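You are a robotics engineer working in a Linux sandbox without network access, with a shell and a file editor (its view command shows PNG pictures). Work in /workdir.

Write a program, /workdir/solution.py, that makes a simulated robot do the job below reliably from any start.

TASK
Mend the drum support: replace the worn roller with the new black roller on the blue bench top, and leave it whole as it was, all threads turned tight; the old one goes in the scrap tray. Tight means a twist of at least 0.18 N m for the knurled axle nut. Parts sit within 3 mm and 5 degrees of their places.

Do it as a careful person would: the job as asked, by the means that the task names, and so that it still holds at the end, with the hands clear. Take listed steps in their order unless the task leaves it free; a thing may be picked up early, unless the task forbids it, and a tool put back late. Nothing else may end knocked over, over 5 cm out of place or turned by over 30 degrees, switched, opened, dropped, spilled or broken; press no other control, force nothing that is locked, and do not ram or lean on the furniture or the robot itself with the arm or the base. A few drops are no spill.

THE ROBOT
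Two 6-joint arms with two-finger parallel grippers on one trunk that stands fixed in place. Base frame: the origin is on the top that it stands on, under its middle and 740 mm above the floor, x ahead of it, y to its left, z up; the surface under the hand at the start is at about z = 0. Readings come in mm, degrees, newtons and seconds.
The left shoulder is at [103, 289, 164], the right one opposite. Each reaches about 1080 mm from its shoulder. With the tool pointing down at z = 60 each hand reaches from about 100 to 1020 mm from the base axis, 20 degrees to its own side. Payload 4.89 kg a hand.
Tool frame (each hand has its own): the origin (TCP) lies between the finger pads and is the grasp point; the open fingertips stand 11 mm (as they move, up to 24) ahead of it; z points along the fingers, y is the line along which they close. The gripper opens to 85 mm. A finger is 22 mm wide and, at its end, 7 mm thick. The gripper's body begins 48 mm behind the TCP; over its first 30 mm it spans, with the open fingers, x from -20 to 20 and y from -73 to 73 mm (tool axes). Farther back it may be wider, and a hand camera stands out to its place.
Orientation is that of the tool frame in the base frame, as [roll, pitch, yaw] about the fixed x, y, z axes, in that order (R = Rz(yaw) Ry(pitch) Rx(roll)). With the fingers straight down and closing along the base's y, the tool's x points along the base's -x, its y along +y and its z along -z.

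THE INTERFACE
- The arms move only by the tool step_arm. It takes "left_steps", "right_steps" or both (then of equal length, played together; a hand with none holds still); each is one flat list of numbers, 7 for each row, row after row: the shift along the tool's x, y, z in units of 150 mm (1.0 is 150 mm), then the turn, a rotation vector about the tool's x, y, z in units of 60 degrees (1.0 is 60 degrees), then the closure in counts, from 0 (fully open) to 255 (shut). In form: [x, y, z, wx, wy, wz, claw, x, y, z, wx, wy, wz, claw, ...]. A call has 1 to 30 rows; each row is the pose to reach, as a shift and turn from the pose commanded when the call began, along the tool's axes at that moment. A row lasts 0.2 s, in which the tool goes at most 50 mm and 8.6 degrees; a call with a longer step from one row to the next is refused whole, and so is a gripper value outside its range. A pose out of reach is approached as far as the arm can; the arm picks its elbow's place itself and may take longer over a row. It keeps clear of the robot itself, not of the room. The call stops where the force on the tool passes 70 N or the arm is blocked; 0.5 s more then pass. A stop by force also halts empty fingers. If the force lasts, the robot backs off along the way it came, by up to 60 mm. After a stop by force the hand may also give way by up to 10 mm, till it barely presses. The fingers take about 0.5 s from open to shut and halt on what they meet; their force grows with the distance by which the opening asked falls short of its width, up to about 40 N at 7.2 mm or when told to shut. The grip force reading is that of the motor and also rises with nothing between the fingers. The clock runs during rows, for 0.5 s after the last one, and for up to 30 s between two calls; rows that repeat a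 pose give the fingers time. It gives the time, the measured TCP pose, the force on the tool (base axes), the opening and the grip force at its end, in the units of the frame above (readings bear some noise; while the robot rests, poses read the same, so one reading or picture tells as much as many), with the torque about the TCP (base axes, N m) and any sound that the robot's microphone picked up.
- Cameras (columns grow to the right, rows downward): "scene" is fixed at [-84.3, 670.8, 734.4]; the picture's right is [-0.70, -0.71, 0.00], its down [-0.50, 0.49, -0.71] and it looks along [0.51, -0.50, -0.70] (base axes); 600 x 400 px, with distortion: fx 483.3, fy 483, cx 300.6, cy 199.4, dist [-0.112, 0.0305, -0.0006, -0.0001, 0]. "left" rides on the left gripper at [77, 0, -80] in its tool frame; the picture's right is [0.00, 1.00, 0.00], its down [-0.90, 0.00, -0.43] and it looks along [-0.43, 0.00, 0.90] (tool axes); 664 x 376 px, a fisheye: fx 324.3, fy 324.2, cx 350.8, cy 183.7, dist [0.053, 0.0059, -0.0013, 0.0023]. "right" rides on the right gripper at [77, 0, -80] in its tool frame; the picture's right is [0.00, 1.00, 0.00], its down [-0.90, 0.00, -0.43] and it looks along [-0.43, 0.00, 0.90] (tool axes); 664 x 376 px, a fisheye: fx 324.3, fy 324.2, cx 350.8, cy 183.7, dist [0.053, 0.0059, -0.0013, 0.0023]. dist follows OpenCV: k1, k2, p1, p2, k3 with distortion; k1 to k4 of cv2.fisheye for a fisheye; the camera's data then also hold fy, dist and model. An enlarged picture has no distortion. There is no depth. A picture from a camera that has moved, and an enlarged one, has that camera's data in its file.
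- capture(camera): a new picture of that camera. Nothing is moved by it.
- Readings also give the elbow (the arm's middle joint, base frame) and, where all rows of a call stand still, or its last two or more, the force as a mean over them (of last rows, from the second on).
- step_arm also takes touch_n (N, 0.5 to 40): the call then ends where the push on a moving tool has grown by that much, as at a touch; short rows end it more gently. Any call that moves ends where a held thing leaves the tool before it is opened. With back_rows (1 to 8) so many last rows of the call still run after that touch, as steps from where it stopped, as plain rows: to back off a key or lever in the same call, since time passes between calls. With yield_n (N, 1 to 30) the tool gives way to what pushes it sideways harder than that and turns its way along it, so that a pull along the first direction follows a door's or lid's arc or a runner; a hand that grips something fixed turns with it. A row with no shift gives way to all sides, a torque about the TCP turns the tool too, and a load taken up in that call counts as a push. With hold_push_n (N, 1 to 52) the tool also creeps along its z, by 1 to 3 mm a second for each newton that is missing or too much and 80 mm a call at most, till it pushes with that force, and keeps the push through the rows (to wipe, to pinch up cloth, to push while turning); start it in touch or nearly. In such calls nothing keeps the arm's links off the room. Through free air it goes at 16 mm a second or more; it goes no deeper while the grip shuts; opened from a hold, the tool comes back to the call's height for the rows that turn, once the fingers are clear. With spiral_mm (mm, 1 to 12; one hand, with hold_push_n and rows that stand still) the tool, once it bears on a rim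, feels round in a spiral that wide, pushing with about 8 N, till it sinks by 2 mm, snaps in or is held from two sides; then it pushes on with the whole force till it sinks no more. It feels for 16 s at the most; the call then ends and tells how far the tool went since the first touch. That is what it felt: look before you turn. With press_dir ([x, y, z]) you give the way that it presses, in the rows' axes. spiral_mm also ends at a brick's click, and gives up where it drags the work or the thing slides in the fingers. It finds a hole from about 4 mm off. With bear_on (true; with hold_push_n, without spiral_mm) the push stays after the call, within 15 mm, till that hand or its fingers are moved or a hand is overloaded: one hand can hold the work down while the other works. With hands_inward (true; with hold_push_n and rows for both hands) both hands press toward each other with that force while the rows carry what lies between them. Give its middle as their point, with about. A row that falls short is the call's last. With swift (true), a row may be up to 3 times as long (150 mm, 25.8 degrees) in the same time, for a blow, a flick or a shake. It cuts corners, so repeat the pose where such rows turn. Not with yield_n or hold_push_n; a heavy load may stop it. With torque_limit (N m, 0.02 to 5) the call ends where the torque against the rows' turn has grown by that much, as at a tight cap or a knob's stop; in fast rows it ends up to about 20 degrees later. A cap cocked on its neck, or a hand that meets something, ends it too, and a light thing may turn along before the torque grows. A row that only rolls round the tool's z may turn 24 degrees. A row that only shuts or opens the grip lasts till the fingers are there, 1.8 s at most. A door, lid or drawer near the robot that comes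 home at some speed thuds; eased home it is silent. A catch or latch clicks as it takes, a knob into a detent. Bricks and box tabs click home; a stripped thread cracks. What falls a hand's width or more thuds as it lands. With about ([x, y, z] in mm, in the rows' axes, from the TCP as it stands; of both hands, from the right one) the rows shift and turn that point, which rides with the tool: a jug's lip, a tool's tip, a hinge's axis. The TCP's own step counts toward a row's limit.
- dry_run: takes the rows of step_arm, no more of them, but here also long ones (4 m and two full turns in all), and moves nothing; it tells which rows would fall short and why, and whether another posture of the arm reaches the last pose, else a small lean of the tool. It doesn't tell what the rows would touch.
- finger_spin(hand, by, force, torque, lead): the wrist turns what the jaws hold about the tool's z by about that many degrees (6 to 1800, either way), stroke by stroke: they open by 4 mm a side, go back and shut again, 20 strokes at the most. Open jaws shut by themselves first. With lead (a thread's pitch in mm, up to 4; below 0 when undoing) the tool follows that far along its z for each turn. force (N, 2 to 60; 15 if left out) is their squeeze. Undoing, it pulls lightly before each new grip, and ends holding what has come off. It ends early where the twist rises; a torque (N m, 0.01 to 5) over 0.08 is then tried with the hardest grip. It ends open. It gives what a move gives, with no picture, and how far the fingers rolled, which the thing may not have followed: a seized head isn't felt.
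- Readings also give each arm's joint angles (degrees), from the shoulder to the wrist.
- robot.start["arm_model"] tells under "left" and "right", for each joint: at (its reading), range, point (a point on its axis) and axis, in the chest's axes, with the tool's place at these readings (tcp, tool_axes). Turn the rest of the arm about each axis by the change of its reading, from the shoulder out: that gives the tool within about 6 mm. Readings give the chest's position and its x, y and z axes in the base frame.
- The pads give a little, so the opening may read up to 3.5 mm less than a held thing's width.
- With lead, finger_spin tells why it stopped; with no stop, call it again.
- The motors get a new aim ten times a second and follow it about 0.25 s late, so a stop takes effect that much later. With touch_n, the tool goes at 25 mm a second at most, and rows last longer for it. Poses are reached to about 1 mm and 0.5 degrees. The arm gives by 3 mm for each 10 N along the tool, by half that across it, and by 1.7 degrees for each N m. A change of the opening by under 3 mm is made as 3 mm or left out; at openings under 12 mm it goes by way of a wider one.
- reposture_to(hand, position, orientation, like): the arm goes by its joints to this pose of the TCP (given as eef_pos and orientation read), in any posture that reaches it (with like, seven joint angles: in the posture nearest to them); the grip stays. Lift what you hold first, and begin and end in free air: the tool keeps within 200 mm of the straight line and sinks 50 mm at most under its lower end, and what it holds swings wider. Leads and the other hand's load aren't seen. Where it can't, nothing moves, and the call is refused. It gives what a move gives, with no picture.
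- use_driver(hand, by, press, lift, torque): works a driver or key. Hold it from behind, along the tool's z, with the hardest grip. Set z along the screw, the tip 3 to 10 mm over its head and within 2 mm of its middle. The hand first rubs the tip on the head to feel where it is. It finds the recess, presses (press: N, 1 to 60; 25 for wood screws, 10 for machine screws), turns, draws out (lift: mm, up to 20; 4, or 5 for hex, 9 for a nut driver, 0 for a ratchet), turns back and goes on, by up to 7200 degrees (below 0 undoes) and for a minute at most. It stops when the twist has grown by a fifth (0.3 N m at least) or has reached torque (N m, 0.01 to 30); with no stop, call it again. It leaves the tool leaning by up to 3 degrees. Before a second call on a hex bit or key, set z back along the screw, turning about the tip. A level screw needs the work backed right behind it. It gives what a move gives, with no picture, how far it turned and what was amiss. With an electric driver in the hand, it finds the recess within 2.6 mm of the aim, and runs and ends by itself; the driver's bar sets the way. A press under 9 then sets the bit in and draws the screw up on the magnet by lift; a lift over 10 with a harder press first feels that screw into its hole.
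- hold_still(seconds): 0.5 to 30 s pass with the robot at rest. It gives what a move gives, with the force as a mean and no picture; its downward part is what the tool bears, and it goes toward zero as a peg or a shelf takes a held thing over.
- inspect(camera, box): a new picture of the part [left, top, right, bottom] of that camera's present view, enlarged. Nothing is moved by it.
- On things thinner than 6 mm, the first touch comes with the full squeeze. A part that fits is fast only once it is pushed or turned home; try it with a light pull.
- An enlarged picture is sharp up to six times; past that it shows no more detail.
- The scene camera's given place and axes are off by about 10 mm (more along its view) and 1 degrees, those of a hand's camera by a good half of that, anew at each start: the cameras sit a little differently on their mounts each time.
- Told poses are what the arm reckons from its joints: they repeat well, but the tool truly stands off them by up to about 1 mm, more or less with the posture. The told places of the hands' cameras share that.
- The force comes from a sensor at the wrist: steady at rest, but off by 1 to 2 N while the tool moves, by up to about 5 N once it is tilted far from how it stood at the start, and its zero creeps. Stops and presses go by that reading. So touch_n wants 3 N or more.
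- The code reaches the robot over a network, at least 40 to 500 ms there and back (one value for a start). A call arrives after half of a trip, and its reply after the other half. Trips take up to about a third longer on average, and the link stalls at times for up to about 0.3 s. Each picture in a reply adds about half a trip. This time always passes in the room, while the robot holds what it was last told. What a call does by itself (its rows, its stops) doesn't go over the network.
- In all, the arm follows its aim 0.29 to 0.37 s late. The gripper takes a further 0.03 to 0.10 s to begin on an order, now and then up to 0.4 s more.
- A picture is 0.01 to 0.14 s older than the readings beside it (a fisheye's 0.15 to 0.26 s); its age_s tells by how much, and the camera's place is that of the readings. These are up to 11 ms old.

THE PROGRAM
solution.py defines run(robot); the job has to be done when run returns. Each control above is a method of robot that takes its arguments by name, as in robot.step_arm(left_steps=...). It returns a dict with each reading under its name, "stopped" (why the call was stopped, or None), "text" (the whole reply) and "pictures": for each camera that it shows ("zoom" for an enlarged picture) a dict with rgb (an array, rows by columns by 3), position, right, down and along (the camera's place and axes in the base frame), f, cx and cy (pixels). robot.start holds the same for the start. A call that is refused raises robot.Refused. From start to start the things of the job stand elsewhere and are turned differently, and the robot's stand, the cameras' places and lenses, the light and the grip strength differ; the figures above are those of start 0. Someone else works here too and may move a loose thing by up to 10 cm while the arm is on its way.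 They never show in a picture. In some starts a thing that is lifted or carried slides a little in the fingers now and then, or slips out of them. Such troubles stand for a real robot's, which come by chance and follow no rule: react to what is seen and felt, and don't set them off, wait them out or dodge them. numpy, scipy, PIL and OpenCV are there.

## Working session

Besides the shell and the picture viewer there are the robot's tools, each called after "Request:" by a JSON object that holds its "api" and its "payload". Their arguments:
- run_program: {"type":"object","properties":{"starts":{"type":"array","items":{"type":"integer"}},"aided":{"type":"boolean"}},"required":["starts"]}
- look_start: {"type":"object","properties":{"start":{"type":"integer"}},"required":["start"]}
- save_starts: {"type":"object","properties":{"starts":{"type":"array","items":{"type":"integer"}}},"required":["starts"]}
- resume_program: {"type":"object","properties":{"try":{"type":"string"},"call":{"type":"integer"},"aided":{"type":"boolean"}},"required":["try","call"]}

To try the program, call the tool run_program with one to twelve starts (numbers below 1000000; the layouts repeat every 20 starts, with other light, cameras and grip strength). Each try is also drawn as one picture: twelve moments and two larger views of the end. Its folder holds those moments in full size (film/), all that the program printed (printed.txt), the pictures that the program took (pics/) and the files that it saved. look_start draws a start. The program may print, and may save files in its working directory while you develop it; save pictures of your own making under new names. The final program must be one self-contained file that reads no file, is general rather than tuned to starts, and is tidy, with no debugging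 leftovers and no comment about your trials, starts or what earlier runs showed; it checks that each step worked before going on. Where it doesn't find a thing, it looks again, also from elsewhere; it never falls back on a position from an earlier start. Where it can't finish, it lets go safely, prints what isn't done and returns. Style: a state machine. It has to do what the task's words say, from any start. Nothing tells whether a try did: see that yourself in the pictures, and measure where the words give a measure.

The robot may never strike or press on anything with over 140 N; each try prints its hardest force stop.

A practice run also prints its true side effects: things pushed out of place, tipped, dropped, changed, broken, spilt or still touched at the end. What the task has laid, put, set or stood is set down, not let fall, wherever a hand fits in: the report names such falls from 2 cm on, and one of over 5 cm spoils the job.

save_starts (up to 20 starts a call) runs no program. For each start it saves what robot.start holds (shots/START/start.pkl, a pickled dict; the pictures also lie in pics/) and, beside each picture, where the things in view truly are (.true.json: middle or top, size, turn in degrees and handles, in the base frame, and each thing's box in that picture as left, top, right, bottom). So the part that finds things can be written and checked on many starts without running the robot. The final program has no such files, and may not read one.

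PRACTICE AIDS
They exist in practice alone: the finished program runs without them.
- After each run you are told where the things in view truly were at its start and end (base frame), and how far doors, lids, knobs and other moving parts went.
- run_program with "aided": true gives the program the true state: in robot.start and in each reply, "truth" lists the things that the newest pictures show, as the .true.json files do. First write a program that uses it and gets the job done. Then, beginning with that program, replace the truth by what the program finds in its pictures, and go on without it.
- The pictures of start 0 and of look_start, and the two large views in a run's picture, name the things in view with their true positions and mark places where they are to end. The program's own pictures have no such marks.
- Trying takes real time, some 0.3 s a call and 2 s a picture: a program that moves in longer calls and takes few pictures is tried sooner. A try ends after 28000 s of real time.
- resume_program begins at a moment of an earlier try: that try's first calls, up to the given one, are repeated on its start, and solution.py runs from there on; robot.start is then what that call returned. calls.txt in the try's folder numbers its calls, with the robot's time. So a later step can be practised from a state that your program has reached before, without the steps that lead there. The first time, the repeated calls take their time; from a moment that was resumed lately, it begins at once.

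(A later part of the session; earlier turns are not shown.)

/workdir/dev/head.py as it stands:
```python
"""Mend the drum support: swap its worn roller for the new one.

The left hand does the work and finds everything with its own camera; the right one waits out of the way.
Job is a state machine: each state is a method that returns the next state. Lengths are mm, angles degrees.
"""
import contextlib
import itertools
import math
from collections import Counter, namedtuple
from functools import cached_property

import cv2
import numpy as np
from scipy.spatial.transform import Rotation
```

```bash
cd /workdir; cmp solution.py dev/old/final_c.py && echo same; wc -l solution.py dev/*.py; grep -n "TIGHT" dev/p3_job.py dev/p2_hand.py dev/head.py
```

```text
same
  1387 solution.py
    61 dev/base.py
    10 dev/build.py
    12 dev/data.py
    52 dev/dbg.py
    25 dev/drill.py
    20 dev/e1.py
    25 dev/e10.py
    25 dev/e11.py
    31 dev/e2.py
    11 dev/e3.py
    26 dev/e4.py
    31 dev/e5.py
    26 dev/e6.py
    24 dev/e7.py
    12 dev/e8.py
    28 dev/e9.py
    15 dev/head.py
    22 dev/mock.py
    14 dev/mont.py
    66 dev/off.py
   424 dev/p1_vision.py
   208 dev/p2_hand.py
   758 dev/p3_job.py
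    16 dev/slips.py
    24 dev/t1.py
    11 dev/t2.py
     8 dev/t3.py
    21 dev/t_cal.py
    12 dev/t_col.py
    30 dev/t_false.py
    38 dev/t_geo.py
    46 dev/t_lead.py
    11 dev/t_leaf.py
    23 dev/t_loc.py
    24 dev/t_patch.py
    13 dev/t_plan.py
    24 dev/t_room.py
    18 dev/t_scan.py
    13 dev/t_wall.py
     7 dev/t_wall2.py
     9 dev/x1.py
     8 dev/x2.py
  3669 total
dev/p3_job.py:9:TIGHT = 0.28            # N m, with a margin for the sensor's error
dev/p3_job.py:640:            if hand.read('wrist_torque')[2] > TIGHT:
```

```bash
cd /workdir; cat dev/p3_job.py
```

```text
# ---------------------------------------------------------------- the job

AXLE_TIP = 80.0
TRAY_FLOOR = 4.0
PITCH, THREAD_TURNS = 1.25, 6.0
STROKE = 2 * Hand.WRIST_RANGE
TIGHT = 0.28            # N m, with a margin for the sensor's error
GIVE = 2.2              # of the arm and the pads, before the bracket slides
WIDE, CLOSE = 0.8, 0.43
WAITING = Pose(np.array([300.0, -200.0, 650.0]), 0, 0)
VANTAGES = [Pose(np.array(place, float), yaw, tilt) for place, yaw, tilt in (
    ((350, 190, 380), 0, 12), ((360, -30, 360), 0, 12), ((480, 300, 380), 0, 12), ((470, -170, 340), 0, 0),
    ((330, 330, 330), 0, 20), ((400, 100, 360), -90, 12), ((400, 0, 340), 80, 0), ((560, 50, 400), 0, 25))]
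YAWS = range(-240, 181, 15)
STEEPEST = 45           # tilt of the hand over the bench
MENDED = [NEW, RING, NUT, CAP]
MOST_VISITS = 14        # to one state for one part

Spot = namedtuple('Spot', 'place yaw')


class Grip(namedtuple('Grip', 'offset pitch')):
    """A held part's middle and lean, in the hand's axes."""

    @property
    def plain(self):
        return abs(self.pitch) < 6 and abs(self.offset[0]) < 3.5

    @property
    def slant(self):
        """The most upright of the part's stable leans that the hand can give it over the bench."""
        return math.copysign(90, self.pitch) * math.ceil((abs(self.pitch) - STEEPEST - 1) / 90)


class Job:
    def __init__(self, robot):
        self.hand, self.other = Hand(robot, 'left'), Hand(robot, 'right')
        self.troubles = (Trouble, robot.Refused)
        self.mount = np.zeros(6)
        self.overview = []                      # the wide pictures of the last survey
        self.plate = self.axle = self.tray = self.leaflet = None
        self.home = None                        # where the axle stood at first
        self.walls = []
        self.barred = []                        # poses on the way to which the arm was held up
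        self.stack = [WORN, RING, NUT, CAP]     # what is on the axle, from the bottom up
        self.fastened = set()                   # of these, what has been turned tight or pressed home
        self.loose = {}                         # how the parts on the bench rest
        self.scrapped = False
        self.other_tight = False                # the nut on the sound roller's axle
        self.part = None                        # the part being worked on
        self.grip = None                        # how it is held
        self.last_seen = None                   # where to begin looking for it, while it is missing
        self.visits = Counter()

    @property
    def calibrated(self):
        return self.home is not None

    @property
    def other_axle(self):
        return self.axle.place + spin(self.axle.yaw) @ (0, -self.plate.end * Plate.SPAN, 0)

    def run(self):
        state = self.prepare
        try:
            while state:
                self.visits[state.__name__, self.part] += state != self.choose
                if self.visits[state.__name__, self.part] > MOST_VISITS:
                    raise GiveUp(f'no headway in the step "{state.__name__}"')
                dbg('==', state.__name__, self.part and self.part.name, self.hand.reading['time'])  #dbg
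                try:
                    state = state()
                except self.troubles as trouble:
                    print(f'{self.part.name if self.part else "Setting up"}: {trouble}.')
                    state = self.recover
        except GiveUp as reason:
            self.give_up(reason)

    # ------------------------------------------------------------ seeing

    def view(self, half, point=None):
        return View(self.hand.look(half, point), self.mount)

    def take_stock(self):
        """Find the things of the job in the overview; returns the names of those that have never shown."""
        views = [View(picture, self.mount) for picture in self.overview]

        def best(pattern, step, yaws=(0,)):
            scans = [scan([view], pattern, (320, 40), 480, step, yaws) for view in views]
            return max(scans, key=lambda found: found[2])

        missing, self.walls = [], walls(views)
        place, yaw, score = best(BRACKET_PATTERN, 4, np.arange(-60, 61, 3))
        dbg('bracket', place, yaw, score)  #dbg
        if score > 0.72:
            ends = {end: place + spin(yaw) @ (0, end * Plate.SPAN / 2, 0) for end in (-1, 1)}
            self.plate = self.plate or Plate(max(ends, key=lambda end: evidence(
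                views, 'brown', circle(24, 42, 24, ends[end])[0]).mean()))
            self.axle = Spot(ends[self.plate.end], yaw)
        else:
            missing.append('drum support')
        place, yaw, score = scan(views, LEAFLET_PATTERN, (450, 50), 380, 4, np.arange(-40, 41, 2))
        dbg('leaflet', place, yaw, score)  #dbg
        if score > 0.5:
            self.leaflet = Spot(place, yaw)
        place, yaw, score = best(TRAY_PATTERN, 4, np.arange(-90, 90, 5))
        dbg('tray', place, yaw, score)  #dbg
        if score > (0.55 if self.tray else 0.75):
            self.tray = Spot(place, yaw)
        elif not self.scrapped:
            missing.append('scrap tray')
        if not self.calibrated:
            place, _, score = best(NEW_PATTERN, 3)
            dbg('new roller', place, score)  #dbg
            if score > 0.7:
                self.loose[NEW] = NEW.resting(place)
            else:
                missing.append(NEW.name)
        return missing

    def find_plate(self, view):
        """Measure anew where the axle stands, from the bracket's plate about it."""
        def sights(x):
            return [view.sight(at(x, 0), spin(x[2]))]

        start = [*self.axle.place[:2], self.axle.yaw]
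        shift = best_shift(view, self.plate, sights(start)[0], 60)
        x, (share,) = fit(start, (15, 15, 4), [(view, self.plate)], sights, [shift], (7, 4, 3, 2.5))
        dbg('plate', x, share)  #dbg
        if share < 0.4:
            raise Trouble('the bracket is not where it was')
        self.axle = Spot(at(x, 0), x[2])

    def find_standing(self, part, rest):
        """Look at a part where it should stand; returns how it does."""
        found, share = refine([self.view(CLOSE, rest.place)], part, rest, (8, 8, 0, 0, 0), 50)
        dbg('standing', part.name, rest.place, found.place, share)  #dbg
        if share < 0.55:
            raise Trouble('it does not show at its place')
        return Pose(at(found.place, rest.place[2]), 0, 0)

    def find_on_axle(self):
        """Go over the axle and look; returns the height of the part's middle on it, or None."""
        part, views = self.part, [self.over_axle()]
        rises = np.arange(-2, AXLE_TIP + part.height / 2 + 2 - part.seat)[:, None] * UP
        rough, _ = best_place(views, part, Pose(at(self.axle.place, part.seat), 0, 0), rises)
        found, share = refine(views, part, rough, (0.5, 0.5, 3, 0, 0))
        dbg('on axle', part.name, found.place - at(self.axle.place, part.seat), share)  #dbg
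        return found.place[2] if share > 0.5 else None

    def find_grip(self, view):
        """How the held part sits in the fingers, or None. The cap is too small for its distance to be seen well."""
        part, pose = self.part, self.hand.pose
        held = Pose(pose.place + pose.axes @ self.grip.offset, pose.yaw, pose.tilt + self.grip.pitch)
        found, share = refine([view], Pinched(part), held, (6, 1, 0 if part is CAP else 3, 0, 8), 50)
        grip = Grip(pose.axes.T @ (found.place - pose.place), found.slant(pose.yaw) - pose.tilt)
        dbg('grip', part.name, *grip, share, 'was', *self.grip, 'vs axle', (found.place - self.axle.place)[:2])  #dbg
        as_taken = apart(grip.offset, self.grip.offset) < 1.5 and abs(grip.pitch - self.grip.pitch) < 3
        return grip if share > (0.35 if as_taken else 0.65) else None

    def examine(self, place):
        """Look at a place from three sides; returns how the part rests there, or None."""
        part, blocks, views, poses = self.part, self.blocks(), [], []
        self.hand.opening = 85.0
        for _ in range(3):
            pose = self.hover_for([Pose(at(place, HOVER), yaw, tilt) for yaw in YAWS for tilt in (0, -20, 20, -35, 35)
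                                   if all(abs(wrap(yaw - old.yaw)) >= 75 for old in poses)], 12)
            if not pose:
                break
            poses.append(pose)
            views.append(self.view(CLOSE, at(place, 10)))
        for shift in ((0, -70, 0), (0, 70, 0), (-70, 0, 0), (60, 0, 0)):
            if 0 < len(views) < 3 and self.travel(poses[-1].shifted(spin(poses[-1].yaw) @ shift)):
                views.append(self.view(CLOSE, at(place, 10)))
        if len(views) < 2:
            return None
        floors = np.array([at(place[:2] + shift, 0) for shift in lattice(*[np.arange(-45, 46, 1.5)] * 2)])
        floors[:, 2] = np.max([(block.beside(floors) <= 0) * block.top for block in blocks], 0)
        dbg_keep(self, views, place, floors)  #dbg
        found = [(rest, score) for rest, score in locate(views, part, floors[floors[:, 2] < 45])
                 if apart(rest.place, place) < 35 and min(block.distance(rest.place[None]) for block in blocks) > 2]
        rest, score = max(found, key=lambda each: each[1], default=(None, 0))
        dbg('located', rest, score)  #dbg
        if score < 0.63:
            return None
        tilt = part.folded(rest.tilt)
        yaw, tilt = rest.yaw + 180 * (tilt < 0), abs(tilt)
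        if abs(tilt - 90 * round(tilt / 90)) < 8:
            tilt = 90 * round(tilt / 90)
        floor = rest.place[2] - part.lowest(tilt)
        return part.resting(rest.place, floor * (floor > 2.5), yaw, tilt)

    def strays(self, view):
        """Where the view shows something of the part's size lying about that is none of the known things."""
        part, blocks = self.part, self.blocks()
        for place in view.patches(part):
            ray, around = np.linspace(view.eye, place, 80), circle(part.radius + 12, 0, 24, place)[0]
            known = any(block.distance(ray).min() < 0.5 for block in blocks if block.top > Plate.TOP)
            bench = (evidence([view], 'blue', around) > 0) | np.any([block.beside(around) <= 0 for block in blocks], 0)
            solid = evidence([view], 'not blue', circle(0.6 * part.radius, place[2], 12, place)[0]).mean() > 0
            if solid and bench.mean() > 0.6 and not known:
                yield place

    def leads(self):
        """Places where the missing part may be, the likeliest first; the hand goes round to look for more."""
        place, yaw = self.axle
        if apart(self.last_seen, place) < 30:
            yield place
        views = (self.view(WIDE) for vantage in [Pose(at(self.last_seen + (60, 0, 0), 330), 0, 12)] + VANTAGES
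                 if self.travel(vantage))
        for count, view in enumerate(views):
            strays = sorted(self.strays(view), key=lambda stray: apart(stray, self.last_seen))
            dbg('patches', *['%.0f,%.0f' % tuple(p[:2]) for p in strays[:8]])  #dbg
            yield from strays
            if count == 1:
                yield from (self.last_seen, place)
        yield from (place + spin(yaw) @ (0, self.plate.end * y, 0) for y in (50, -55, -105, -210))

    # ------------------------------------------------------------ finding the way

    def blocks(self):
        """All that the hand has to keep clear of, but for the part being worked on."""
        blocks = [Block(rest.place, rest.place[2] + part.lowest(180 - rest.tilt), part.radius + 3 * (rest.tilt > 0))
                  for part, rest in self.loose.items() if part is not self.part] + self.walls
        if self.leaflet:
            place, yaw = self.leaflet
            blocks += [Block(place + spin(yaw) @ (75, 0, 0), 135, half=(79, 214), yaw=yaw, slope=1.73),
                       Block(place + spin(yaw) @ (175, 0, 0), 267, half=(22, 214), yaw=yaw)]
        if self.tray:
            place, yaw = self.tray
            blocks.append(Block(place, TRAY_FLOOR, half=(68, 53), yaw=yaw))
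            for middle, half in (((68, 0), (3, 55)), ((0, 53), (70, 3))):
                blocks += [Block(place + side * spin(yaw) @ at(middle, 0), 29, half=half, yaw=yaw) for side in (-1, 1)]
        if self.axle:
            middle, yaw = (self.axle.place + self.other_axle) / 2, self.axle.yaw
            blocks += [Block(middle, Plate.TOP, half=(Plate.HALF, 140), yaw=yaw),
                       Block(middle + spin(yaw) @ (36, 0, 0), 20, half=(3, 140), yaw=yaw)]
            for axle, stack in ((self.axle.place, self.stack), (self.other_axle, MENDED)):
                blocks.append(Block(axle, AXLE_TIP, 6))
                blocks += [Block(axle, part.seat + part.height / 2, part.radius) for part in stack]
        return blocks

    def routes(self, goal):
        """Ways to goal that keep clear of everything, the plainest first."""
        hand, here, blocks = self.hand, self.hand.pose, self.blocks()
        gap = max(hand.opening, hand.gap)
        margin = min(10, hand.clearance([here.at_height(max(here.place[2], HOVER))], gap, blocks) - 1)
        for rise in (0, 70, 140, 210):
            z = max(here.place[2], goal.place[2], HOVER - 2) + rise
            a, b = here.at_height(z), goal.at_height(z)
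            ways = [[a, b]] + [[a, Pose(via, a.yaw, a.tilt), Pose(via, b.yaw, b.tilt), b]
                               for via in (b.place, a.place, at(VANTAGES[0].place, z))]
            if rise == 0 and here.place[2] > HOVER - 5:
                ways[0] = []
            for way in ways:
                stops = [here] + way + [goal]
                legs = [(p, q) for p, q in zip(stops, stops[1:]) if len(p.toward(q, 3, 1)) > 1 or q is goal]
                poses = [pose for p, q in legs for pose in p.toward(q, 25, 15) if pose.place[2] > HOVER - 5]
                if hand.clearance(poses + [goal], gap, blocks) > margin:
                    yield [q for _, q in legs]

    def travel(self, goal, then=()):
        """Go to goal if there is a way, and the poses in then are in reach from it; returns whether it went."""
        if any(len(goal.toward(old, 50, 25)) == 1 for old in self.barred):
            return False
        for route in itertools.islice(self.routes(goal), 8):
            if self.hand.reaches(route + list(then)):
                try:
                    for pose in route:
                        self.hand.move(pose)
                except HeldUp:
                    self.barred.append(goal)
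                    raise
                return True
        return False

    def ranked(self, poses):
        """Those of the poses that leave room for the open fingers, the most comfortable first."""
        hand, blocks, costs = self.hand, self.blocks(), {}
        for k, pose in enumerate(poses):
            wrist = hand.arm(pose)[0]
            if abs(pose.yaw - hand.swing(wrist)) < hand.WRIST_RANGE and apart(wrist, hand.foot) > 250:
                way = [pose, pose.raised(15), pose.raised(40), pose.at_height(HOVER)]
                room = hand.clearance(way, self.part.opening if hand.width else hand.opening, blocks)
< truncated lines 287-435 >
..., shape) for shape in (CAP, self.plate) for view in views]

        def sights(x):
            return [view.sight(at(x[6:8], CAP.seat * (shape is CAP)), spin(x[8]), x[:6]) for view, shape in items]

        start, spread = [*self.mount, *place[:2], yaw], (6, 6, 12, 0.7, 0.7, 0.7, 15, 15, 2)
        caps = [scan([view], SEATED_CAP_PATTERN, place, 45, 1)[0] for view in views]
        shifts = [view.pixel(at(cap, 84)) - view.pixel(at(place, 84)) for view, cap in zip(views, caps)]
        x, _ = fit(start, spread, items[:len(views)], sights, shifts, ())
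        for _ in range(2):
            shifts = [best_shift(view, shape, sight, 30 if shape is CAP else 60)
                      for (view, shape), sight in zip(items, sights(x))]
            x, shares = fit(x, spread, items, sights, shifts)
        dbg('calibrated', x, np.array(shares))  #dbg
        if np.median(shares) < 0.5 or min(shares) < 0.25:
            raise Trouble('the views of the axle do not agree')
        self.mount = x[:6]
        self.take_stock()
        self.home = at(x[6:8], 0)
        self.axle = Spot(self.home, x[8])
        return self.choose

    def choose(self):
        """Settle what is next."""
        top = self.stack[-1] if self.stack else None
        wanted = MENDED[len(self.stack):][:1] if self.scrapped else [WORN]
        if self.last_seen is not None:
            return self.search
        if self.hand.width:
            if self.part not in wanted or not self.grip.plain:
                return self.park
            return self.scrap if self.part is WORN else self.put_on
        rest = self.loose.get(self.part)
        if rest and (rest.tilt or rest.place[2] > self.part.height / 2):
            return self.pick_up
        if self.stack != MENDED[:len(self.stack)]:
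            self.part = top
            return self.unscrew if top is NUT else self.take_off
        if top in (NUT, CAP) and top not in self.fastened:
            self.part = top
            return self.screw_on if top is NUT else self.press_home
        if wanted:
            self.part = wanted[0]
            return self.pick_up
        if not self.other_tight:
            self.part = NUT
            return self.tighten_other
        if 1.3 < apart(self.axle.place, self.home) < 15 and self.visits['slide_back', NEW] < 3:
            self.part = NEW
            return self.slide_back
        return self.finish

    # ------------------------------------------------------------ states: taking apart

    def take_off(self):
        self.take_on_axle()
        return self.lift_off

    def unscrew(self):
        """Turn the nut up its thread till a light pull lifts it."""
        hand = self.hand
        self.take_on_axle(-1)
        for _ in range(12):
            hand.roll(STROKE, PITCH * STROKE / 360)
            if hand.place[2] - NUT.depth > NUT.seat + PITCH * (THREAD_TURNS - 0.5):
                held = hand.pose
                hand.move(held.raised(5), 1, touch_n=3)
                if hand.place[2] > held.place[2] + 3:
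                    return self.lift_off
                hand.move(held)
            self.regrip(-1)
        raise Trouble('it does not come off the thread')

    def lift_off(self):
        """Draw the gripped part off the axle."""
        hand = self.hand
        hand.move(hand.pose.raised(8), 1.5, touch_n=20)
        if hand.move(hand.pose.at_height(HOVER), touch_n=5):
            raise Trouble('it sticks on the axle')
        self.stack.pop()
        return self.scrap if self.part is WORN else self.park

    def park(self):
        """Set the held part on a free spot, upright if the grip allows, else so that it can be turned from there."""
        part, slant = self.part, self.grip.slant
        for spot in itertools.islice(self.free_spots(), 30):
            middle = at(spot, part.lowest(slant))
            yaws = YAWS
            if slant:
                tilt = math.copysign(STEEPEST, slant)
                next_grasps = [self.holding(Pose(middle, yaw, slant), yaw, tilt) for yaw in YAWS]
                yaws = [pose.yaw for pose in self.in_reach(next_grasps, 8)]
            pose = self.hover_for([self.carrying(middle, yaw, slant) for yaw in yaws], 3)
            if pose:
                if self.set_down(pose) and abs(self.grip.pitch) < 40 and not self.visits['put_on', part]:
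                    self.loose[part] = part.resting(spot)
                else:
                    self.last_seen = spot
                return self.choose
        raise Trouble('there is no free spot for it')

    def scrap(self):
        """Stand the worn roller in the tray."""
        pose = self.hover_for([self.carrying(at(self.tray.place, TRAY_FLOOR + WORN.lowest(slant)), yaw, slant)
                               for yaw in YAWS for slant in (0, -12, 12, -22, 22)], 60)
        if not pose:
            raise Trouble('the tray is out of reach')
        place, yaw, score = scan([self.view(WIDE)], TRAY_SIDES_PATTERN, self.tray.place, 130, 2, np.arange(-90, 90, 3))
        dbg('tray', place, yaw, score)  #dbg
        if score < 0.45 or apart(place, self.tray.place) > 15:
            raise Trouble('the tray is not where it was')
        self.set_down(pose)
        self.find_standing(WORN, WORN.resting(self.tray.place, TRAY_FLOOR))
        self.part, self.scrapped = None, True
        return self.choose

    # ------------------------------------------------------------ states: putting together

    def pick_up(self):
        """Take the part from where it rests."""
        part, hand, rest = self.part, self.hand, self.loose[self.part]
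        hand.opening = part.opening
        pose = next(filter(None, map(self.hover_for, self.grasps(rest))), None)
        if not pose and part is WORN and apart(rest.place, self.tray.place) < 55:
            del self.loose[part]
            self.part, self.scrapped = None, True
            return self.choose
        if not pose:
            return self.drag
        if not rest.tilt:
            self.loose[part] = self.find_standing(part, rest)
        shift = self.loose[part].place - rest.place
        if np.linalg.norm(shift) > 8:
            return self.pick_up
        self.take(pose.shifted(shift), self.loose[part])
        del self.loose[part]
        hand.move(hand.pose.at_height(HOVER), 20)
        return self.choose

    def drag(self):
        """Draw a part that the fingers cannot get round toward more room, under their shut tips."""
        part, hand, rest = self.part, self.hand, self.loose[self.part]
        hand.opening = 0.0
        over = rest.place + (part.lowest(180 - rest.tilt) + fingertip(0)) * UP
        pose = self.hover_for([Pose(over + spin(yaw) @ (aside, 0, 0), yaw, 0) for yaw in YAWS for aside in (0, -8, 8)])
        if not pose:
            raise Trouble('it is out of reach')
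        floor, ends = rest.place[2] - part.lowest(rest.tilt), circle(22, rest.place[2], 12, rest.place)[0]
        room = np.min([block.beside(ends) for block in self.blocks() if block.top > floor + 2], 0)
        if hand.move(pose.raised(-5), 6, touch_n=3):
            hand.move(hand.pose.raised(-1.8))
            hand.move(hand.pose.shifted(ends[room.argmax()] - rest.place), 3, touch_n=10)
        hand.move(hand.pose.at_height(HOVER), 25)
        self.last_seen = at(self.loose.pop(part).place, 0)
        return self.choose

    def put_on(self):
        """Bring the held part down over the axle till it rests."""
        part, hand = self.part, self.hand
        grip = self.find_grip(self.over_axle())
        self.grip = grip or self.grip
        if not grip or not grip.plain:
            return self.park
        yaw, attempt = hand.pose.yaw, self.visits['put_on', part]
        aim = self.axle.place + (attempt > 3) * spin(90 * attempt + yaw) @ (1.2, 0, 0)
        seated = self.carrying(at(aim, part.seat + {NUT: PITCH * THREAD_TURNS, CAP: 3}.get(part, 0)), yaw)
        self.lower(self.carrying(at(aim, AXLE_TIP + part.height / 2 + 3), yaw))
        goal = seated.raised(-6)
        for push in (4, 6, 8, 8):
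            before = hand.place[2]
            touched = hand.move(goal, 2, touch_n=push)
            left = hand.place[2] - seated.place[2]
            dbg('put on', touched, hand.place - seated.place)  #dbg
            if not touched or left < 2.5 or (push > 6 and before - hand.place[2] < 1):
                break
            goal = Pose(at(hand.place + 0.15 * hand.read('ft_force'), goal.place[2]), goal.yaw, goal.tilt)
        if touched and left < (2.5 if part is CAP else 8):
            self.stack.append(part)
            return self.press_home if part is CAP else self.let_go
        print(f'{part.name}: it did not go down on the axle.')
        if hand.move(hand.pose.at_height(HOVER), touch_n=6):
            self.stack.append(part)
            raise Trouble('it sticks on the axle')
        return self.put_on if attempt % 2 else self.park

    def screw_on(self):
        """Run the nut down its thread and turn it tight."""
        hand = self.hand
        self.take_on_axle(1)
        for _ in range(10):
            if hand.roll(-STROKE, -PITCH * STROKE / 360, torque_limit=0.1) and self.tighten():
                self.fastened.add(NUT)
                return self.let_go
            self.regrip(1)
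        print(f'{NUT.name}: it does not come tight.')
        hand.open(NUT.opening)
        return self.unscrew

    def tighten(self):
        """Turn on in small steps; returns whether the twist rose to tight."""
        hand = self.hand
        if hand.pose.yaw - hand.swing(hand.place) < 60 - hand.WRIST_RANGE:
            self.regrip(1)
        for _ in range(14):
            hand.roll(-4)
            if hand.read('wrist_torque')[2] > TIGHT:
                return True
        return False

    def press_home(self):
        """Push the cap down, harder each time, till it snaps on or will go no farther."""
        hand = self.hand
        if not hand.width:
            self.take_on_axle()
        bottom = self.carrying(at(self.axle.place, CAP.seat), 0).place[2] - 10
        for push in (10, 17, 25):
            hand.move(hand.pose.at_height(bottom), 1, touch_n=push)
            dbg('press', push, hand.place[2] - bottom - 10)  #dbg
            if 'snap' in hand.reading['text']:
                break
        self.fastened.add(CAP)
        return self.let_go

    def tighten_other(self):
        """Turn the sound roller's nut tight as well; its cap stays on and shows where it is."""
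        hand, axle = self.hand, self.other_axle
        hand.opening = NUT.opening
        pose = self.hover_for([Pose(at(axle, NUT.seat + NUT.depth), yaw, 0) for yaw in YAWS])
        if not pose:
            raise Trouble('the other axle is out of reach')
        shift = self.find_standing(CAP, Pose(at(axle, CAP.seat), 0, 0)).place - at(axle, CAP.seat)
        self.take(pose.shifted(shift), Pose(at(axle + shift, NUT.seat), 0, 0))
        self.other_tight = self.tighten()
        hand.open(NUT.opening)
        hand.move(hand.pose.at_height(HOVER), 25)
        self.part = CAP
        return self.check

    def slide_back(self):
        """The work shifts the loose bracket a little: slide it back by the roller, which puts no twist on the nut."""
        hand = self.hand
        hand.opening = NEW.opening
        self.over_axle()
        self.lower(Pose(at(self.axle.place, NEW.seat + NEW.depth + 9), hand.pose.yaw, 0))
        if not hand.grip(2 * NEW.radius):
            raise Trouble('the fingers did not find it')
        shift = self.home - self.axle.place
        hand.move(hand.pose.shifted(shift + GIVE * unit(shift)), 1, touch_n=15)
        hand.open(NEW.opening)
        hand.move(hand.pose.at_height(HOVER), 25)
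        self.part = CAP
        return self.check

    def let_go(self):
        """Leave the part on the axle."""
        hand = self.hand
        hand.open(self.part.opening)
        hand.move(hand.pose.at_height(HOVER), 25)
        hand.roll(self.axle.yaw - hand.pose.yaw)
        return self.check

    def check(self):
        """See that the part sits at its place on the axle; if not, it has to come off again."""
        part = self.part
        if part is NUT and NUT not in self.fastened:
            return self.choose
        height = self.find_on_axle()
        if height is not None and abs(height - part.seat) < 2:
            return self.choose
        print(f'{part.name}: it does not sit at its place.')
        self.fastened.discard(part)
        return self.unscrew if part is NUT else self.take_off

    # ------------------------------------------------------------ states: trouble and the end

    def recover(self):
        """Get the hand free, note whether the part is now missing, and look over the bench again."""
        hand, part = self.hand, self.part
        if part in self.stack or not hand.width:
            hand.open(max(hand.gap, part.opening if part else 0))
        if part and not hand.width and part not in self.stack and self.last_seen is None:
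            self.last_seen = at(self.loose.pop(part, hand).place, 0)
        hand.get_clear()
        return self.survey

    def search(self):
        """Follow up one lead after the other till the missing part is found."""
        tried = []
        for place in self.leads():
            if all(apart(place, old) > 22 for old in tried):
                tried.append(place)
                if apart(place, self.axle.place) < 30 and self.find_on_axle() is not None:
                    self.stack.append(self.part)
                    self.last_seen = None
                    return self.check
                rest = self.examine(place)
                if rest:
                    self.loose[self.part], self.last_seen = rest, None
                    return self.choose
        raise GiveUp(f'could not find the {self.part.name}')

    def give_up(self, reason):
        """Set down what is held, get clear and say what is not done."""
        hand = self.hand
        for step in (lambda: hand.width and self.part not in self.stack and self.park(),
                     lambda: hand.width and hand.move(hand.pose.at_height(10), 2, touch_n=3),
                     lambda: hand.open(min(hand.gap + 14, 85)),
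                     hand.get_clear):
            with contextlib.suppress(*self.troubles):
                step()
        mounted = self.stack if self.scrapped else []
        undone = [f'the {part.name} is not fitted' for part in MENDED
                  if part not in mounted or part in {NUT, CAP} - self.fastened]
        undone += ['the other nut is not turned tight'] * (not self.other_tight)
        undone += ['the worn roller is not in the scrap tray'] * (not self.scrapped)
        print(f'Gave up: {reason}. Not done: {", ".join(undone) or "the last check"}.')

    def finish(self):
        self.hand.move(self.hand.pose.at_height(250))
        print('The drum support is mended.')


def run(robot):
    Job(robot).run()
```

```bash
cd /workdir; sed -n 283,440p dev/p3_job.py
```

```text
            wrist = hand.arm(pose)[0]
            if abs(pose.yaw - hand.swing(wrist)) < hand.WRIST_RANGE and apart(wrist, hand.foot) > 250:
                way = [pose, pose.raised(15), pose.raised(40), pose.at_height(HOVER)]
                room = hand.clearance(way, self.part.opening if hand.width else hand.opening, blocks)
                cramped = 12 * max(0, 14 - room) + 3 * max(0, 275 - apart(wrist, hand.foot))
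                if room > 2:
                    costs[k] = abs(pose.yaw) / 2 + cramped + 3 * abs(pose.tilt) + 150 * (abs(pose.tilt) > 5)
        return [poses[k] for k in sorted(costs, key=costs.get)]

    def in_reach(self, poses, limit):
        """The best of the poses, as far as they have room and are in reach."""
        return (pose for pose in self.ranked(poses)[:limit] if self.hand.reaches([pose.at_height(250), pose], 400))

    def hover_for(self, poses, limit=40):
        """Go to hover over the best of the poses that can be had, and return it; None if there is none."""
        for pose in self.in_reach(poses, limit):
            if self.travel(pose.at_height(HOVER), [pose]):
                dbg('hover for', *pose)  #dbg
                return pose
        return None

    def over_axle(self):
        """Hover over the axle and look at it."""
        yaw = self.axle.yaw
        if not any(self.travel(Pose(at(self.axle.place, HOVER), yaw + aside, 0)) for aside in (0, -30, 30)):
            raise Trouble('the axle is out of reach')
        view = self.view(CLOSE, at(self.axle.place, 75))
        self.find_plate(view)
        return view

    def free_spots(self):
        """Bare places on the bench, the nearest to the axle first, but none that the camera sees behind it."""
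        views = [View(picture, self.mount) for picture in self.overview]
        shifts = lattice(*[np.arange(-300, 301, 20)] * 2)
        shifts = shifts[(shifts[:, 0] < 0) | (np.abs(shifts[:, 1]) > 70)]
        spots = np.array([self.axle.place + spin(self.axle.yaw) @ at(shift, 0) for shift in shifts])
        spots = spots[np.min([block.beside(spots) for block in self.blocks()], 0) > self.part.radius + 38]
        for spot in sorted(spots, key=lambda spot: apart(spot, self.axle.place)):
            bare = evidence(views, 'blue', np.vstack([circle(radius, 0, 12, spot)[0] for radius in (15, 40)])).mean()
            if bare > 0.8 and apart(spot, self.hand.foot) > 280 and apart(spot, (0, 0)) > 160:
                yield spot

    # ------------------------------------------------------------ taking hold and letting go

    def grip_on(self, rest, pose):
        """The grip that a hand at pose gets on the resting part."""
        return Grip(pose.axes.T @ (rest.place - pose.place), self.part.folded(rest.slant(pose.yaw) - pose.tilt))

    def holding(self, rest, yaw, tilt, aside=0):
        """The pose that takes the resting part, with the fingers off its floor both now and when it is set down."""
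        part, pose = self.part, Pose(rest.place, yaw, tilt)
        grip, own = self.grip_on(rest, pose), hull(2 * part.radius)
        offset = np.array([aside, 0, 5 * (rest.tilt > 20) - part.depth])
        for up, least in ((lean(-tilt) @ UP, 1.5 - part.lowest(rest.tilt)),
                          (lean(grip.pitch - grip.slant) @ UP, -0.5 - part.lowest(grip.slant))):
            offset -= up * max(0, least - ((own - offset) @ up).min())
        return pose.shifted(-pose.axes @ offset)

    def grasps(self, rest):
        """Lists of poses that take the resting part: first those that set it most upright, then any that move it."""
        tilts = [0, -15, 15, -25, 25, -35, 35] + [-STEEPEST, STEEPEST] * (rest.tilt > 0)
        yaws = rest.yaw + np.arange(-360, 361, 180) if 20 < rest.tilt < 160 else YAWS
        ways = list(itertools.product(yaws, tilts))
        slants = [abs(self.grip_on(rest, Pose(rest.place, *way)).slant) for way in ways]
        yield [self.holding(rest, *way) for way, slant in zip(ways, slants) if slant == min(slants)]
        if rest.tilt == 90:
            ways += itertools.product(np.add.outer(yaws, (90, 78, 102, 12, -12)).ravel(), (0, -35, 35))
        for asides in ((0, -4.5, 4.5), (-8, 8)):
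            yield [self.holding(rest, *way, aside) for way in ways for aside in asides]

    def carrying(self, middle, yaw, slant=0):
        """The pose that has the held part's middle there, and the part upright but for slant."""
        pose = Pose(middle, yaw, slant - self.grip.pitch)
        return pose.shifted(-pose.axes @ self.grip.offset)

    def lower(self, goal):
        """Feel the way down to goal with nothing expected in between; the last stretch corrects the aim."""
        for pose in (goal.raised(8), goal):
            if self.hand.move(pose, touch_n=5):
                raise Trouble('the hand met something on its way down')

    def take(self, pose, rest):
        """Go down round the resting part and grip it."""
        self.lower(pose)
        by_its_ends = abs(pose.axes[:, 1] @ rest.axes[:, 2]) > 0.7
        if not self.hand.grip(self.part.height if by_its_ends else 2 * self.part.radius):
            raise Trouble('the fingers did not find it')
        self.grip = self.grip_on(rest, Pose(self.hand.place, pose.yaw, pose.tilt))

    def take_on_axle(self, end=None):
        """Grip the topmost part on the axle; with end, the wrist starts at that end of its range."""
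        part, hand = self.part, self.hand
        hand.opening = part.opening
        height = self.find_on_axle()
        if height is None:
            self.stack.pop()
            raise Trouble('it does not show on the axle')
        rest = Pose(at(self.axle.place, part.seat if abs(height - part.seat) < 1 else height), 0, 0)
        if end:
            hand.roll(hand.swing(hand.place) + end * hand.WRIST_RANGE - hand.pose.yaw)
        self.take(Pose(rest.place + part.depth * UP, hand.pose.yaw, 0), rest)

    def regrip(self, end):
        """Take the nut anew with the wrist at one end of its range."""
        hand = self.hand
        hand.open(NUT.opening)
        hand.roll(hand.swing(hand.place) + end * hand.WRIST_RANGE - hand.pose.yaw)
        if not hand.grip(2 * NUT.radius):
            raise Trouble('the fingers did not find it')

    def set_down(self, pose):
        """Lower the held part till it stands, let go and rise; returns whether it stood just at pose."""
        hand = self.hand
        if hand.move(pose.raised(24), touch_n=5):
            raise Trouble('the hand met something on its way down')
        if not hand.move(pose.raised(-6), 1.5, touch_n=3):
            raise Trouble('it met nothing to stand on')
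        dbg('set down', hand.place - pose.place)  #dbg
        early = hand.place[2] - pose.place[2]
        hand.open(self.part.opening)
        hand.move(hand.pose.at_height(HOVER), 25)
        return abs(early) < 3

    # ------------------------------------------------------------ states: getting ready

    def prepare(self):
        for hand in (self.other, self.hand):
            hand.move(Pose(at(hand.place, 400), 0, 0))
        self.other.move(WAITING)
        return self.survey

    def survey(self):
        """Look over the bench, from more places as long as something is missing."""
        self.overview, missing = [], ['bench']
        for vantage in VANTAGES:
            if self.travel(vantage):
                self.overview.append(self.hand.look(WIDE))
                missing = self.take_stock() if len(self.overview) > 1 else missing
            if not missing:
                return self.choose if self.calibrated else self.calibrate
        raise GiveUp('could not find the ' + ' and the '.join(missing))

    def calibrate(self):
        """Learn how the camera sits on the hand, from views of the worn roller's cap and plate from several sides."""
        place, yaw = self.axle
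        views = []
        for pose in [Pose(at(place + spin(yaw) @ (0, -45, 0), 215), yaw, 0)] + [
                Pose(at(place, HOVER), yaw + aside, 0) for aside in (-100, 70, 0)]:
            if self.travel(pose):
                views.append(self.view(CLOSE, at(place, 60)))
        if len(views) < 3:
            raise Trouble('the axle is out of reach')
        items = [(view, shape) for shape in (CAP, self.plate) for view in views]

        def sights(x):
            return [view.sight(at(x[6:8], CAP.seat * (shape is CAP)), spin(x[8]), x[:6]) for view, shape in items]

        start, spread = [*self.mount, *place[:2], yaw], (6, 6, 12, 0.7, 0.7, 0.7, 15, 15, 2)
```

```bash
cd /workdir; cat dev/head.py dev/p2_hand.py; cat dev/build.py; ls runs | tail -30
```

```text
"""Mend the drum support: swap its worn roller for the new one.

The left hand does the work and finds everything with its own camera; the right one waits out of the way.
Job is a state machine: each state is a method that returns the next state. Lengths are mm, angles degrees.
"""
import contextlib
import itertools
import math
from collections import Counter, namedtuple
from functools import cached_property

import cv2
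import numpy as np
from scipy.spatial.transform import Rotation



# ---------------------------------------------------------------- the hand and the room that it needs

HOVER = 140.0           # height of the TCP for looking and carrying


class Trouble(Exception):
    """A step did not work out as meant."""


class HeldUp(Trouble):
    """A free move was stopped."""


class GiveUp(Exception):
    """The job cannot be finished."""


class Block:
    """An upright obstacle: a rectangle widened by radius, with a top that may slope along its x."""

    def __init__(self, place, top, radius=0.0, half=(0, 0), yaw=0.0, slope=0.0):
        self.place, self.top, self.radius, self.half, self.yaw, self.slope = at(place, 0), top, radius, half, yaw, slope

    def beside(self, points):
        own = (points - self.place) @ spin(self.yaw)
        return np.linalg.norm(np.maximum(np.abs(own[:, :2]) - self.half, 0), axis=1) - self.radius

    def distance(self, points):
        own = (points - self.place) @ spin(self.yaw)
        above = (own[:, 2] - self.top - self.slope * own[:, 0]) / math.hypot(1, self.slope)
        return np.maximum(self.beside(points), above)


def walls(views):
    """Blocks that rise where the blue bench top ends, ahead and to the right."""
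    xs, ys = np.arange(0, 1000, 10), np.arange(-1000, 1000, 10)
    ground = np.dstack([*np.meshgrid(xs, ys, indexing='ij'), np.zeros((len(xs), len(ys)))])
    blue = np.any([evidence([view], 'blue', ground) > 0.5 for view in views], 0)
    blue = cv2.morphologyEx(np.uint8(blue), cv2.MORPH_OPEN, np.ones((3, 3)))
    far, right = xs[blue.any(1)].max(initial=500), ys[blue.any(0)].min(initial=-450)
    return [Block(place, 2000, half=(1000, 1000)) for place in ((far + 1000, 0), (0, right - 1000))]


def fingertip(gap):
    """How far the fingertips stand ahead of the TCP."""
    return np.interp(gap, (18, 30, 56, 85), (24.4, 23.6, 19.9, 11.0))


def hull(gap):
    """Points on the gripper and its camera, in a pose's axes."""
    tip, half, wide = -fingertip(gap), gap / 2, np.interp(gap, (30, 85), (66, 74))
    boxes = [((-97, -37), (-14, 14), (80, 114)), ((30, 53), (-25, 25), (80, 120)), ((-38, 38), (-38, 38), (92, 190))]
    for side in (-1, 1):
        boxes += [((-11, 11), (side * half, side * (half + 7)), (tip, tip + 7)),
                  ((-12, 12), (side * half, side * (half + 14)), (tip + 7, 15)),
                  ((-18, 18), (side * half, side * (half + 14 + wide) / 2), (15, 33)),
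                  ((-20, 20), (side * 15, side * wide), (33, 92))]
    return np.vstack([list(itertools.product(*(np.linspace(a, b, 2 + int(abs(b - a) / 22)) for a, b in box)))
                      for box in boxes])


class Hand:
    """One arm with its gripper and camera."""
    FLIP = np.diag([-1.0, 1.0, -1.0])       # from a pose's axes to the tool's
    WRIST_RANGE = 165.0
    SHOULDER, UPPER_ARM, FOREARM = 164.0, 425.0, 392.0

    def __init__(self, robot, side):
        self.robot, self.side, self.sign = robot, side, 1 if side == 'left' else -1
        self.foot = np.array(robot.start['arm_model'][side]['point'][0], float)
        self.lens = robot.start['pictures'][side]
        self.reading, self.opening, self.width = robot.start, 85.0, None
        self.axes = self.read_axes()
        self.eye = self.axes.T @ (np.array(self.lens['position']) - self.place)
        self.eye_axes = self.axes.T @ camera_axes(self.lens)

    def read(self, name):
        return np.array(self.reading[f'{self.side}_{name}'], float)

    def read_axes(self):
        return Rotation.from_euler('xyz', self.read('orientation'), degrees=True).as_matrix() @ self.FLIP

    @property
    def place(self):
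        return self.read('eef_pos')

    @property
    def gap(self):
        return float(self.read('finger_gap'))

    @property
    def pose(self):
        """The measured place with the commanded turn; its yaw counts whole turns of the wrist."""
        rough = self.swing(self.place) + self.sign * self.read('joint angles')[6]
        yaw = rough + wrap(heading(self.axes[:, 1]) - 90 - rough)
        x, _, z = spin(yaw).T @ self.axes[:, 2]
        return Pose(self.place, yaw, math.degrees(math.atan2(x, z)))

    def swing(self, place):
        """The heading of the arm's plane with the wrist over place: the middle of the hand's range of yaw."""
        return heading(place - self.foot) + self.sign * math.degrees(math.asin(134 / max(apart(place, self.foot), 135)))

    def arm(self, pose):
        """Points along the wrist's housings and the forearm, from the middle of the wrist to the elbow."""
        centre = pose.place + 242 * pose.axes[:, 2]
        across = self.sign * spin(self.swing(centre))[:, 1]
        second = centre - 100 * self.sign * unit(np.cross(across, pose.axes[:, 2]))
        first = second + 128 * across
        shoulder = at(self.foot, self.SHOULDER)
        span, along = np.linalg.norm(first - shoulder), unit(first - shoulder)
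        ahead = (self.UPPER_ARM ** 2 - self.FOREARM ** 2 + span ** 2) / (2 * span)
        rise = math.sqrt(max(0, self.UPPER_ARM ** 2 - ahead ** 2))
        elbow = shoulder + ahead * along + rise * self.sign * np.cross(along, across)
        return np.vstack([centre, np.linspace(second, first + 30 * across, 5), np.linspace(first, elbow, 10)])

    def clearance(self, poses, gap, blocks):
        """The least distance from the hand and arm, at these poses, to those blocks that the hand comes down to."""
        def placed(own):
            return np.vstack([pose.place + own @ pose.axes.T for pose in poses])

        points, arm = placed(hull(gap)), np.vstack([self.arm(pose) for pose in poses])
        level = min(points[:, 2].min() - 1, HOVER / 2)
        if self.width:
            points = np.vstack([points, placed(circle(self.width / 2, -29, 12)[0])])
        return min([999] + [min(block.distance(points).min(), block.distance(arm).min() - 45)
                            for block in blocks if block.top > level])

    def rows(self, poses):
        tool = self.axes @ self.FLIP
        return [[*tool.T @ (pose.place - self.place) / 150,
                 *Rotation.from_matrix(tool.T @ pose.axes @ self.FLIP).as_rotvec(degrees=True) / 60] for pose in poses]

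    def steps(self, rows):
        claw = 255 * max(0, 85 - self.opening) / 85
        return {f'{self.side}_steps': [float(value) for row in rows for value in (*row, claw)]}

    def reaches(self, goals, step=50):
        """Whether the arm can go through these poses, one after the other; it is tried every step mm."""
        poses = [pose for a, b in zip([self.pose] + goals, goals) for pose in a.toward(b, step, min(step / 2, 90))]
        rows = self.rows(poses[::-math.ceil(len(poses) / 30)][::-1])
        return 'short' not in self.robot.dry_run(**self.steps(rows))['text']

    def play(self, rows, **options):
        """One call of step_arm; returns whether it was stopped."""
        self.reading = self.robot.step_arm(**self.steps(rows), **options)
        dbg_call(self, rows, options)  #dbg
        self.axes = self.axes @ self.FLIP @ turn(60 * np.array(rows[-1][3:])) @ self.FLIP
        if Rotation.from_matrix(self.axes.T @ self.read_axes()).magnitude() > math.radians(1.2):
            self.axes = self.read_axes()
        if self.width and self.gap < self.width - 3.5:
            self.width = None
            raise Trouble('it slipped out of the fingers')
        if 'short by' in self.reading['text'] or (self.reading['stopped'] and not options):
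            raise HeldUp('the arm was held up on its way')
        return bool(self.reading['stopped'])

    def move(self, goal, step=36.0, **options):
        """Go straight to goal, step mm a row; returns whether a touch ended it."""
        poses = self.pose.toward(goal, step)
        count = math.ceil(len(poses) / 22)
        for k in range(count):
            some = poses[k * len(poses) // count:(k + 1) * len(poses) // count]
            if self.play(self.rows(some + some[-1:]), **options):
                return True
        return False

    def get_clear(self):
        """Feel the way up to hovering height: straight if the arm can, else along the tool or away from the trunk."""
        here = self.pose
        if here.place[2] < HOVER - 2:
            ways = [UP, here.axes[:, 2]] + [UP + out * unit(at(here.place, 0)) for out in (0.5, 1.5)]
            goals = [here.shifted(way * (HOVER - here.place[2]) / max(way[2], 0.5)) for way in ways]
            self.move(next((goal for goal in goals if self.reaches([goal], 20)), goals[0]), touch_n=10)

    def roll(self, degrees, rise=0.0, **options):
        """Turn about the tool, anticlockwise from above, while rising; returns whether it was stopped."""
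        count = max(1, math.ceil(abs(degrees) / 23))
        return self.play([[0, 0, -rise * k / count / 150, 0, 0, -degrees * k / count / 60]
                          for k in range(1, count + 1)], **options)

    def stay(self, count=1, **options):
        return self.play([[0] * 6] * count, **options)

    def open(self, gap):
        self.opening, self.width = gap, None
        self.stay()

    def grip(self, width):
        """Shut the fingers; returns whether they hold something of that width."""
        self.opening = 0.0
        self.stay()
        if abs(self.gap - width) < 2.5:
            self.width = self.gap
        return self.width is not None

    def look(self, half, point=None):
        """An undistorted picture, half radians to each side of point or of the camera's axis."""
        middle = np.array([self.lens['cx'], self.lens['cy']])
        if point is not None:
            x, y, z = self.eye_axes.T @ (self.axes.T @ (point - self.place) - self.eye)
            middle = middle + self.lens['f'] * np.array([math.atan2(x, z), math.atan2(y, z)])
        size = self.lens['rgb'].shape[1::-1]
        box = np.clip([middle - half * self.lens['f'], middle + half * self.lens['f']], 0, size)
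        picture = self.robot.inspect(camera=self.side, box=[int(v) for v in box.ravel()])['pictures']['zoom']
        # The camera's place is reckoned from the TCP's, so that what it sees is in the frame that the hand moves in.
        return {**picture, 'position': self.place + camera_axes(picture) @ self.eye_axes.T @ self.eye}
import sys, re
parts = [open(f'/workdir/dev/{f}.py').read() for f in ('head', 'p1_vision', 'p2_hand', 'p3_job')]
src = parts[0] + '\n' + ''.join(parts[1:])
if 'final' in sys.argv:
    src = ''.join(l for l in src.splitlines(True) if '#dbg' not in l)
else:
    src += open('/workdir/dev/dbg.py').read()
    for extra in sys.argv[1:]: src += '\n\n' + open(f'/workdir/dev/{extra}').read()
compile(src, 'solution.py', 'exec')
open('/workdir/solution.py', 'w').write(src); print(len(src.splitlines()), 'lines')
029_start5
029_start7
030_start103
030_start107
030_start109
030_start112
030_start114
030_start118
031_start124
031_start125
031_start126
031_start127
031_start128
031_start129
031_start130
031_start131
031_start132
031_start133
032_start134
032_start135
032_start136
032_start137
032_start138
032_start139
032_start140
032_start141
032_start142
032_start143
033_start126
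034_start133
```

```bash
cd /workdir/dev; sed -i 's/^TIGHT = 0.28 /TIGHT = 0.32 /' p3_job.py; python build.py final; cp ../solution.py old/final_d.py; diff old/final_c.py old/final_d.py
```

```text
1387 lines
656c656
< TIGHT = 0.28            # N m, with a margin for the sensor's error
---
> TIGHT = 0.32            # N m, with a margin for the sensor's error
```

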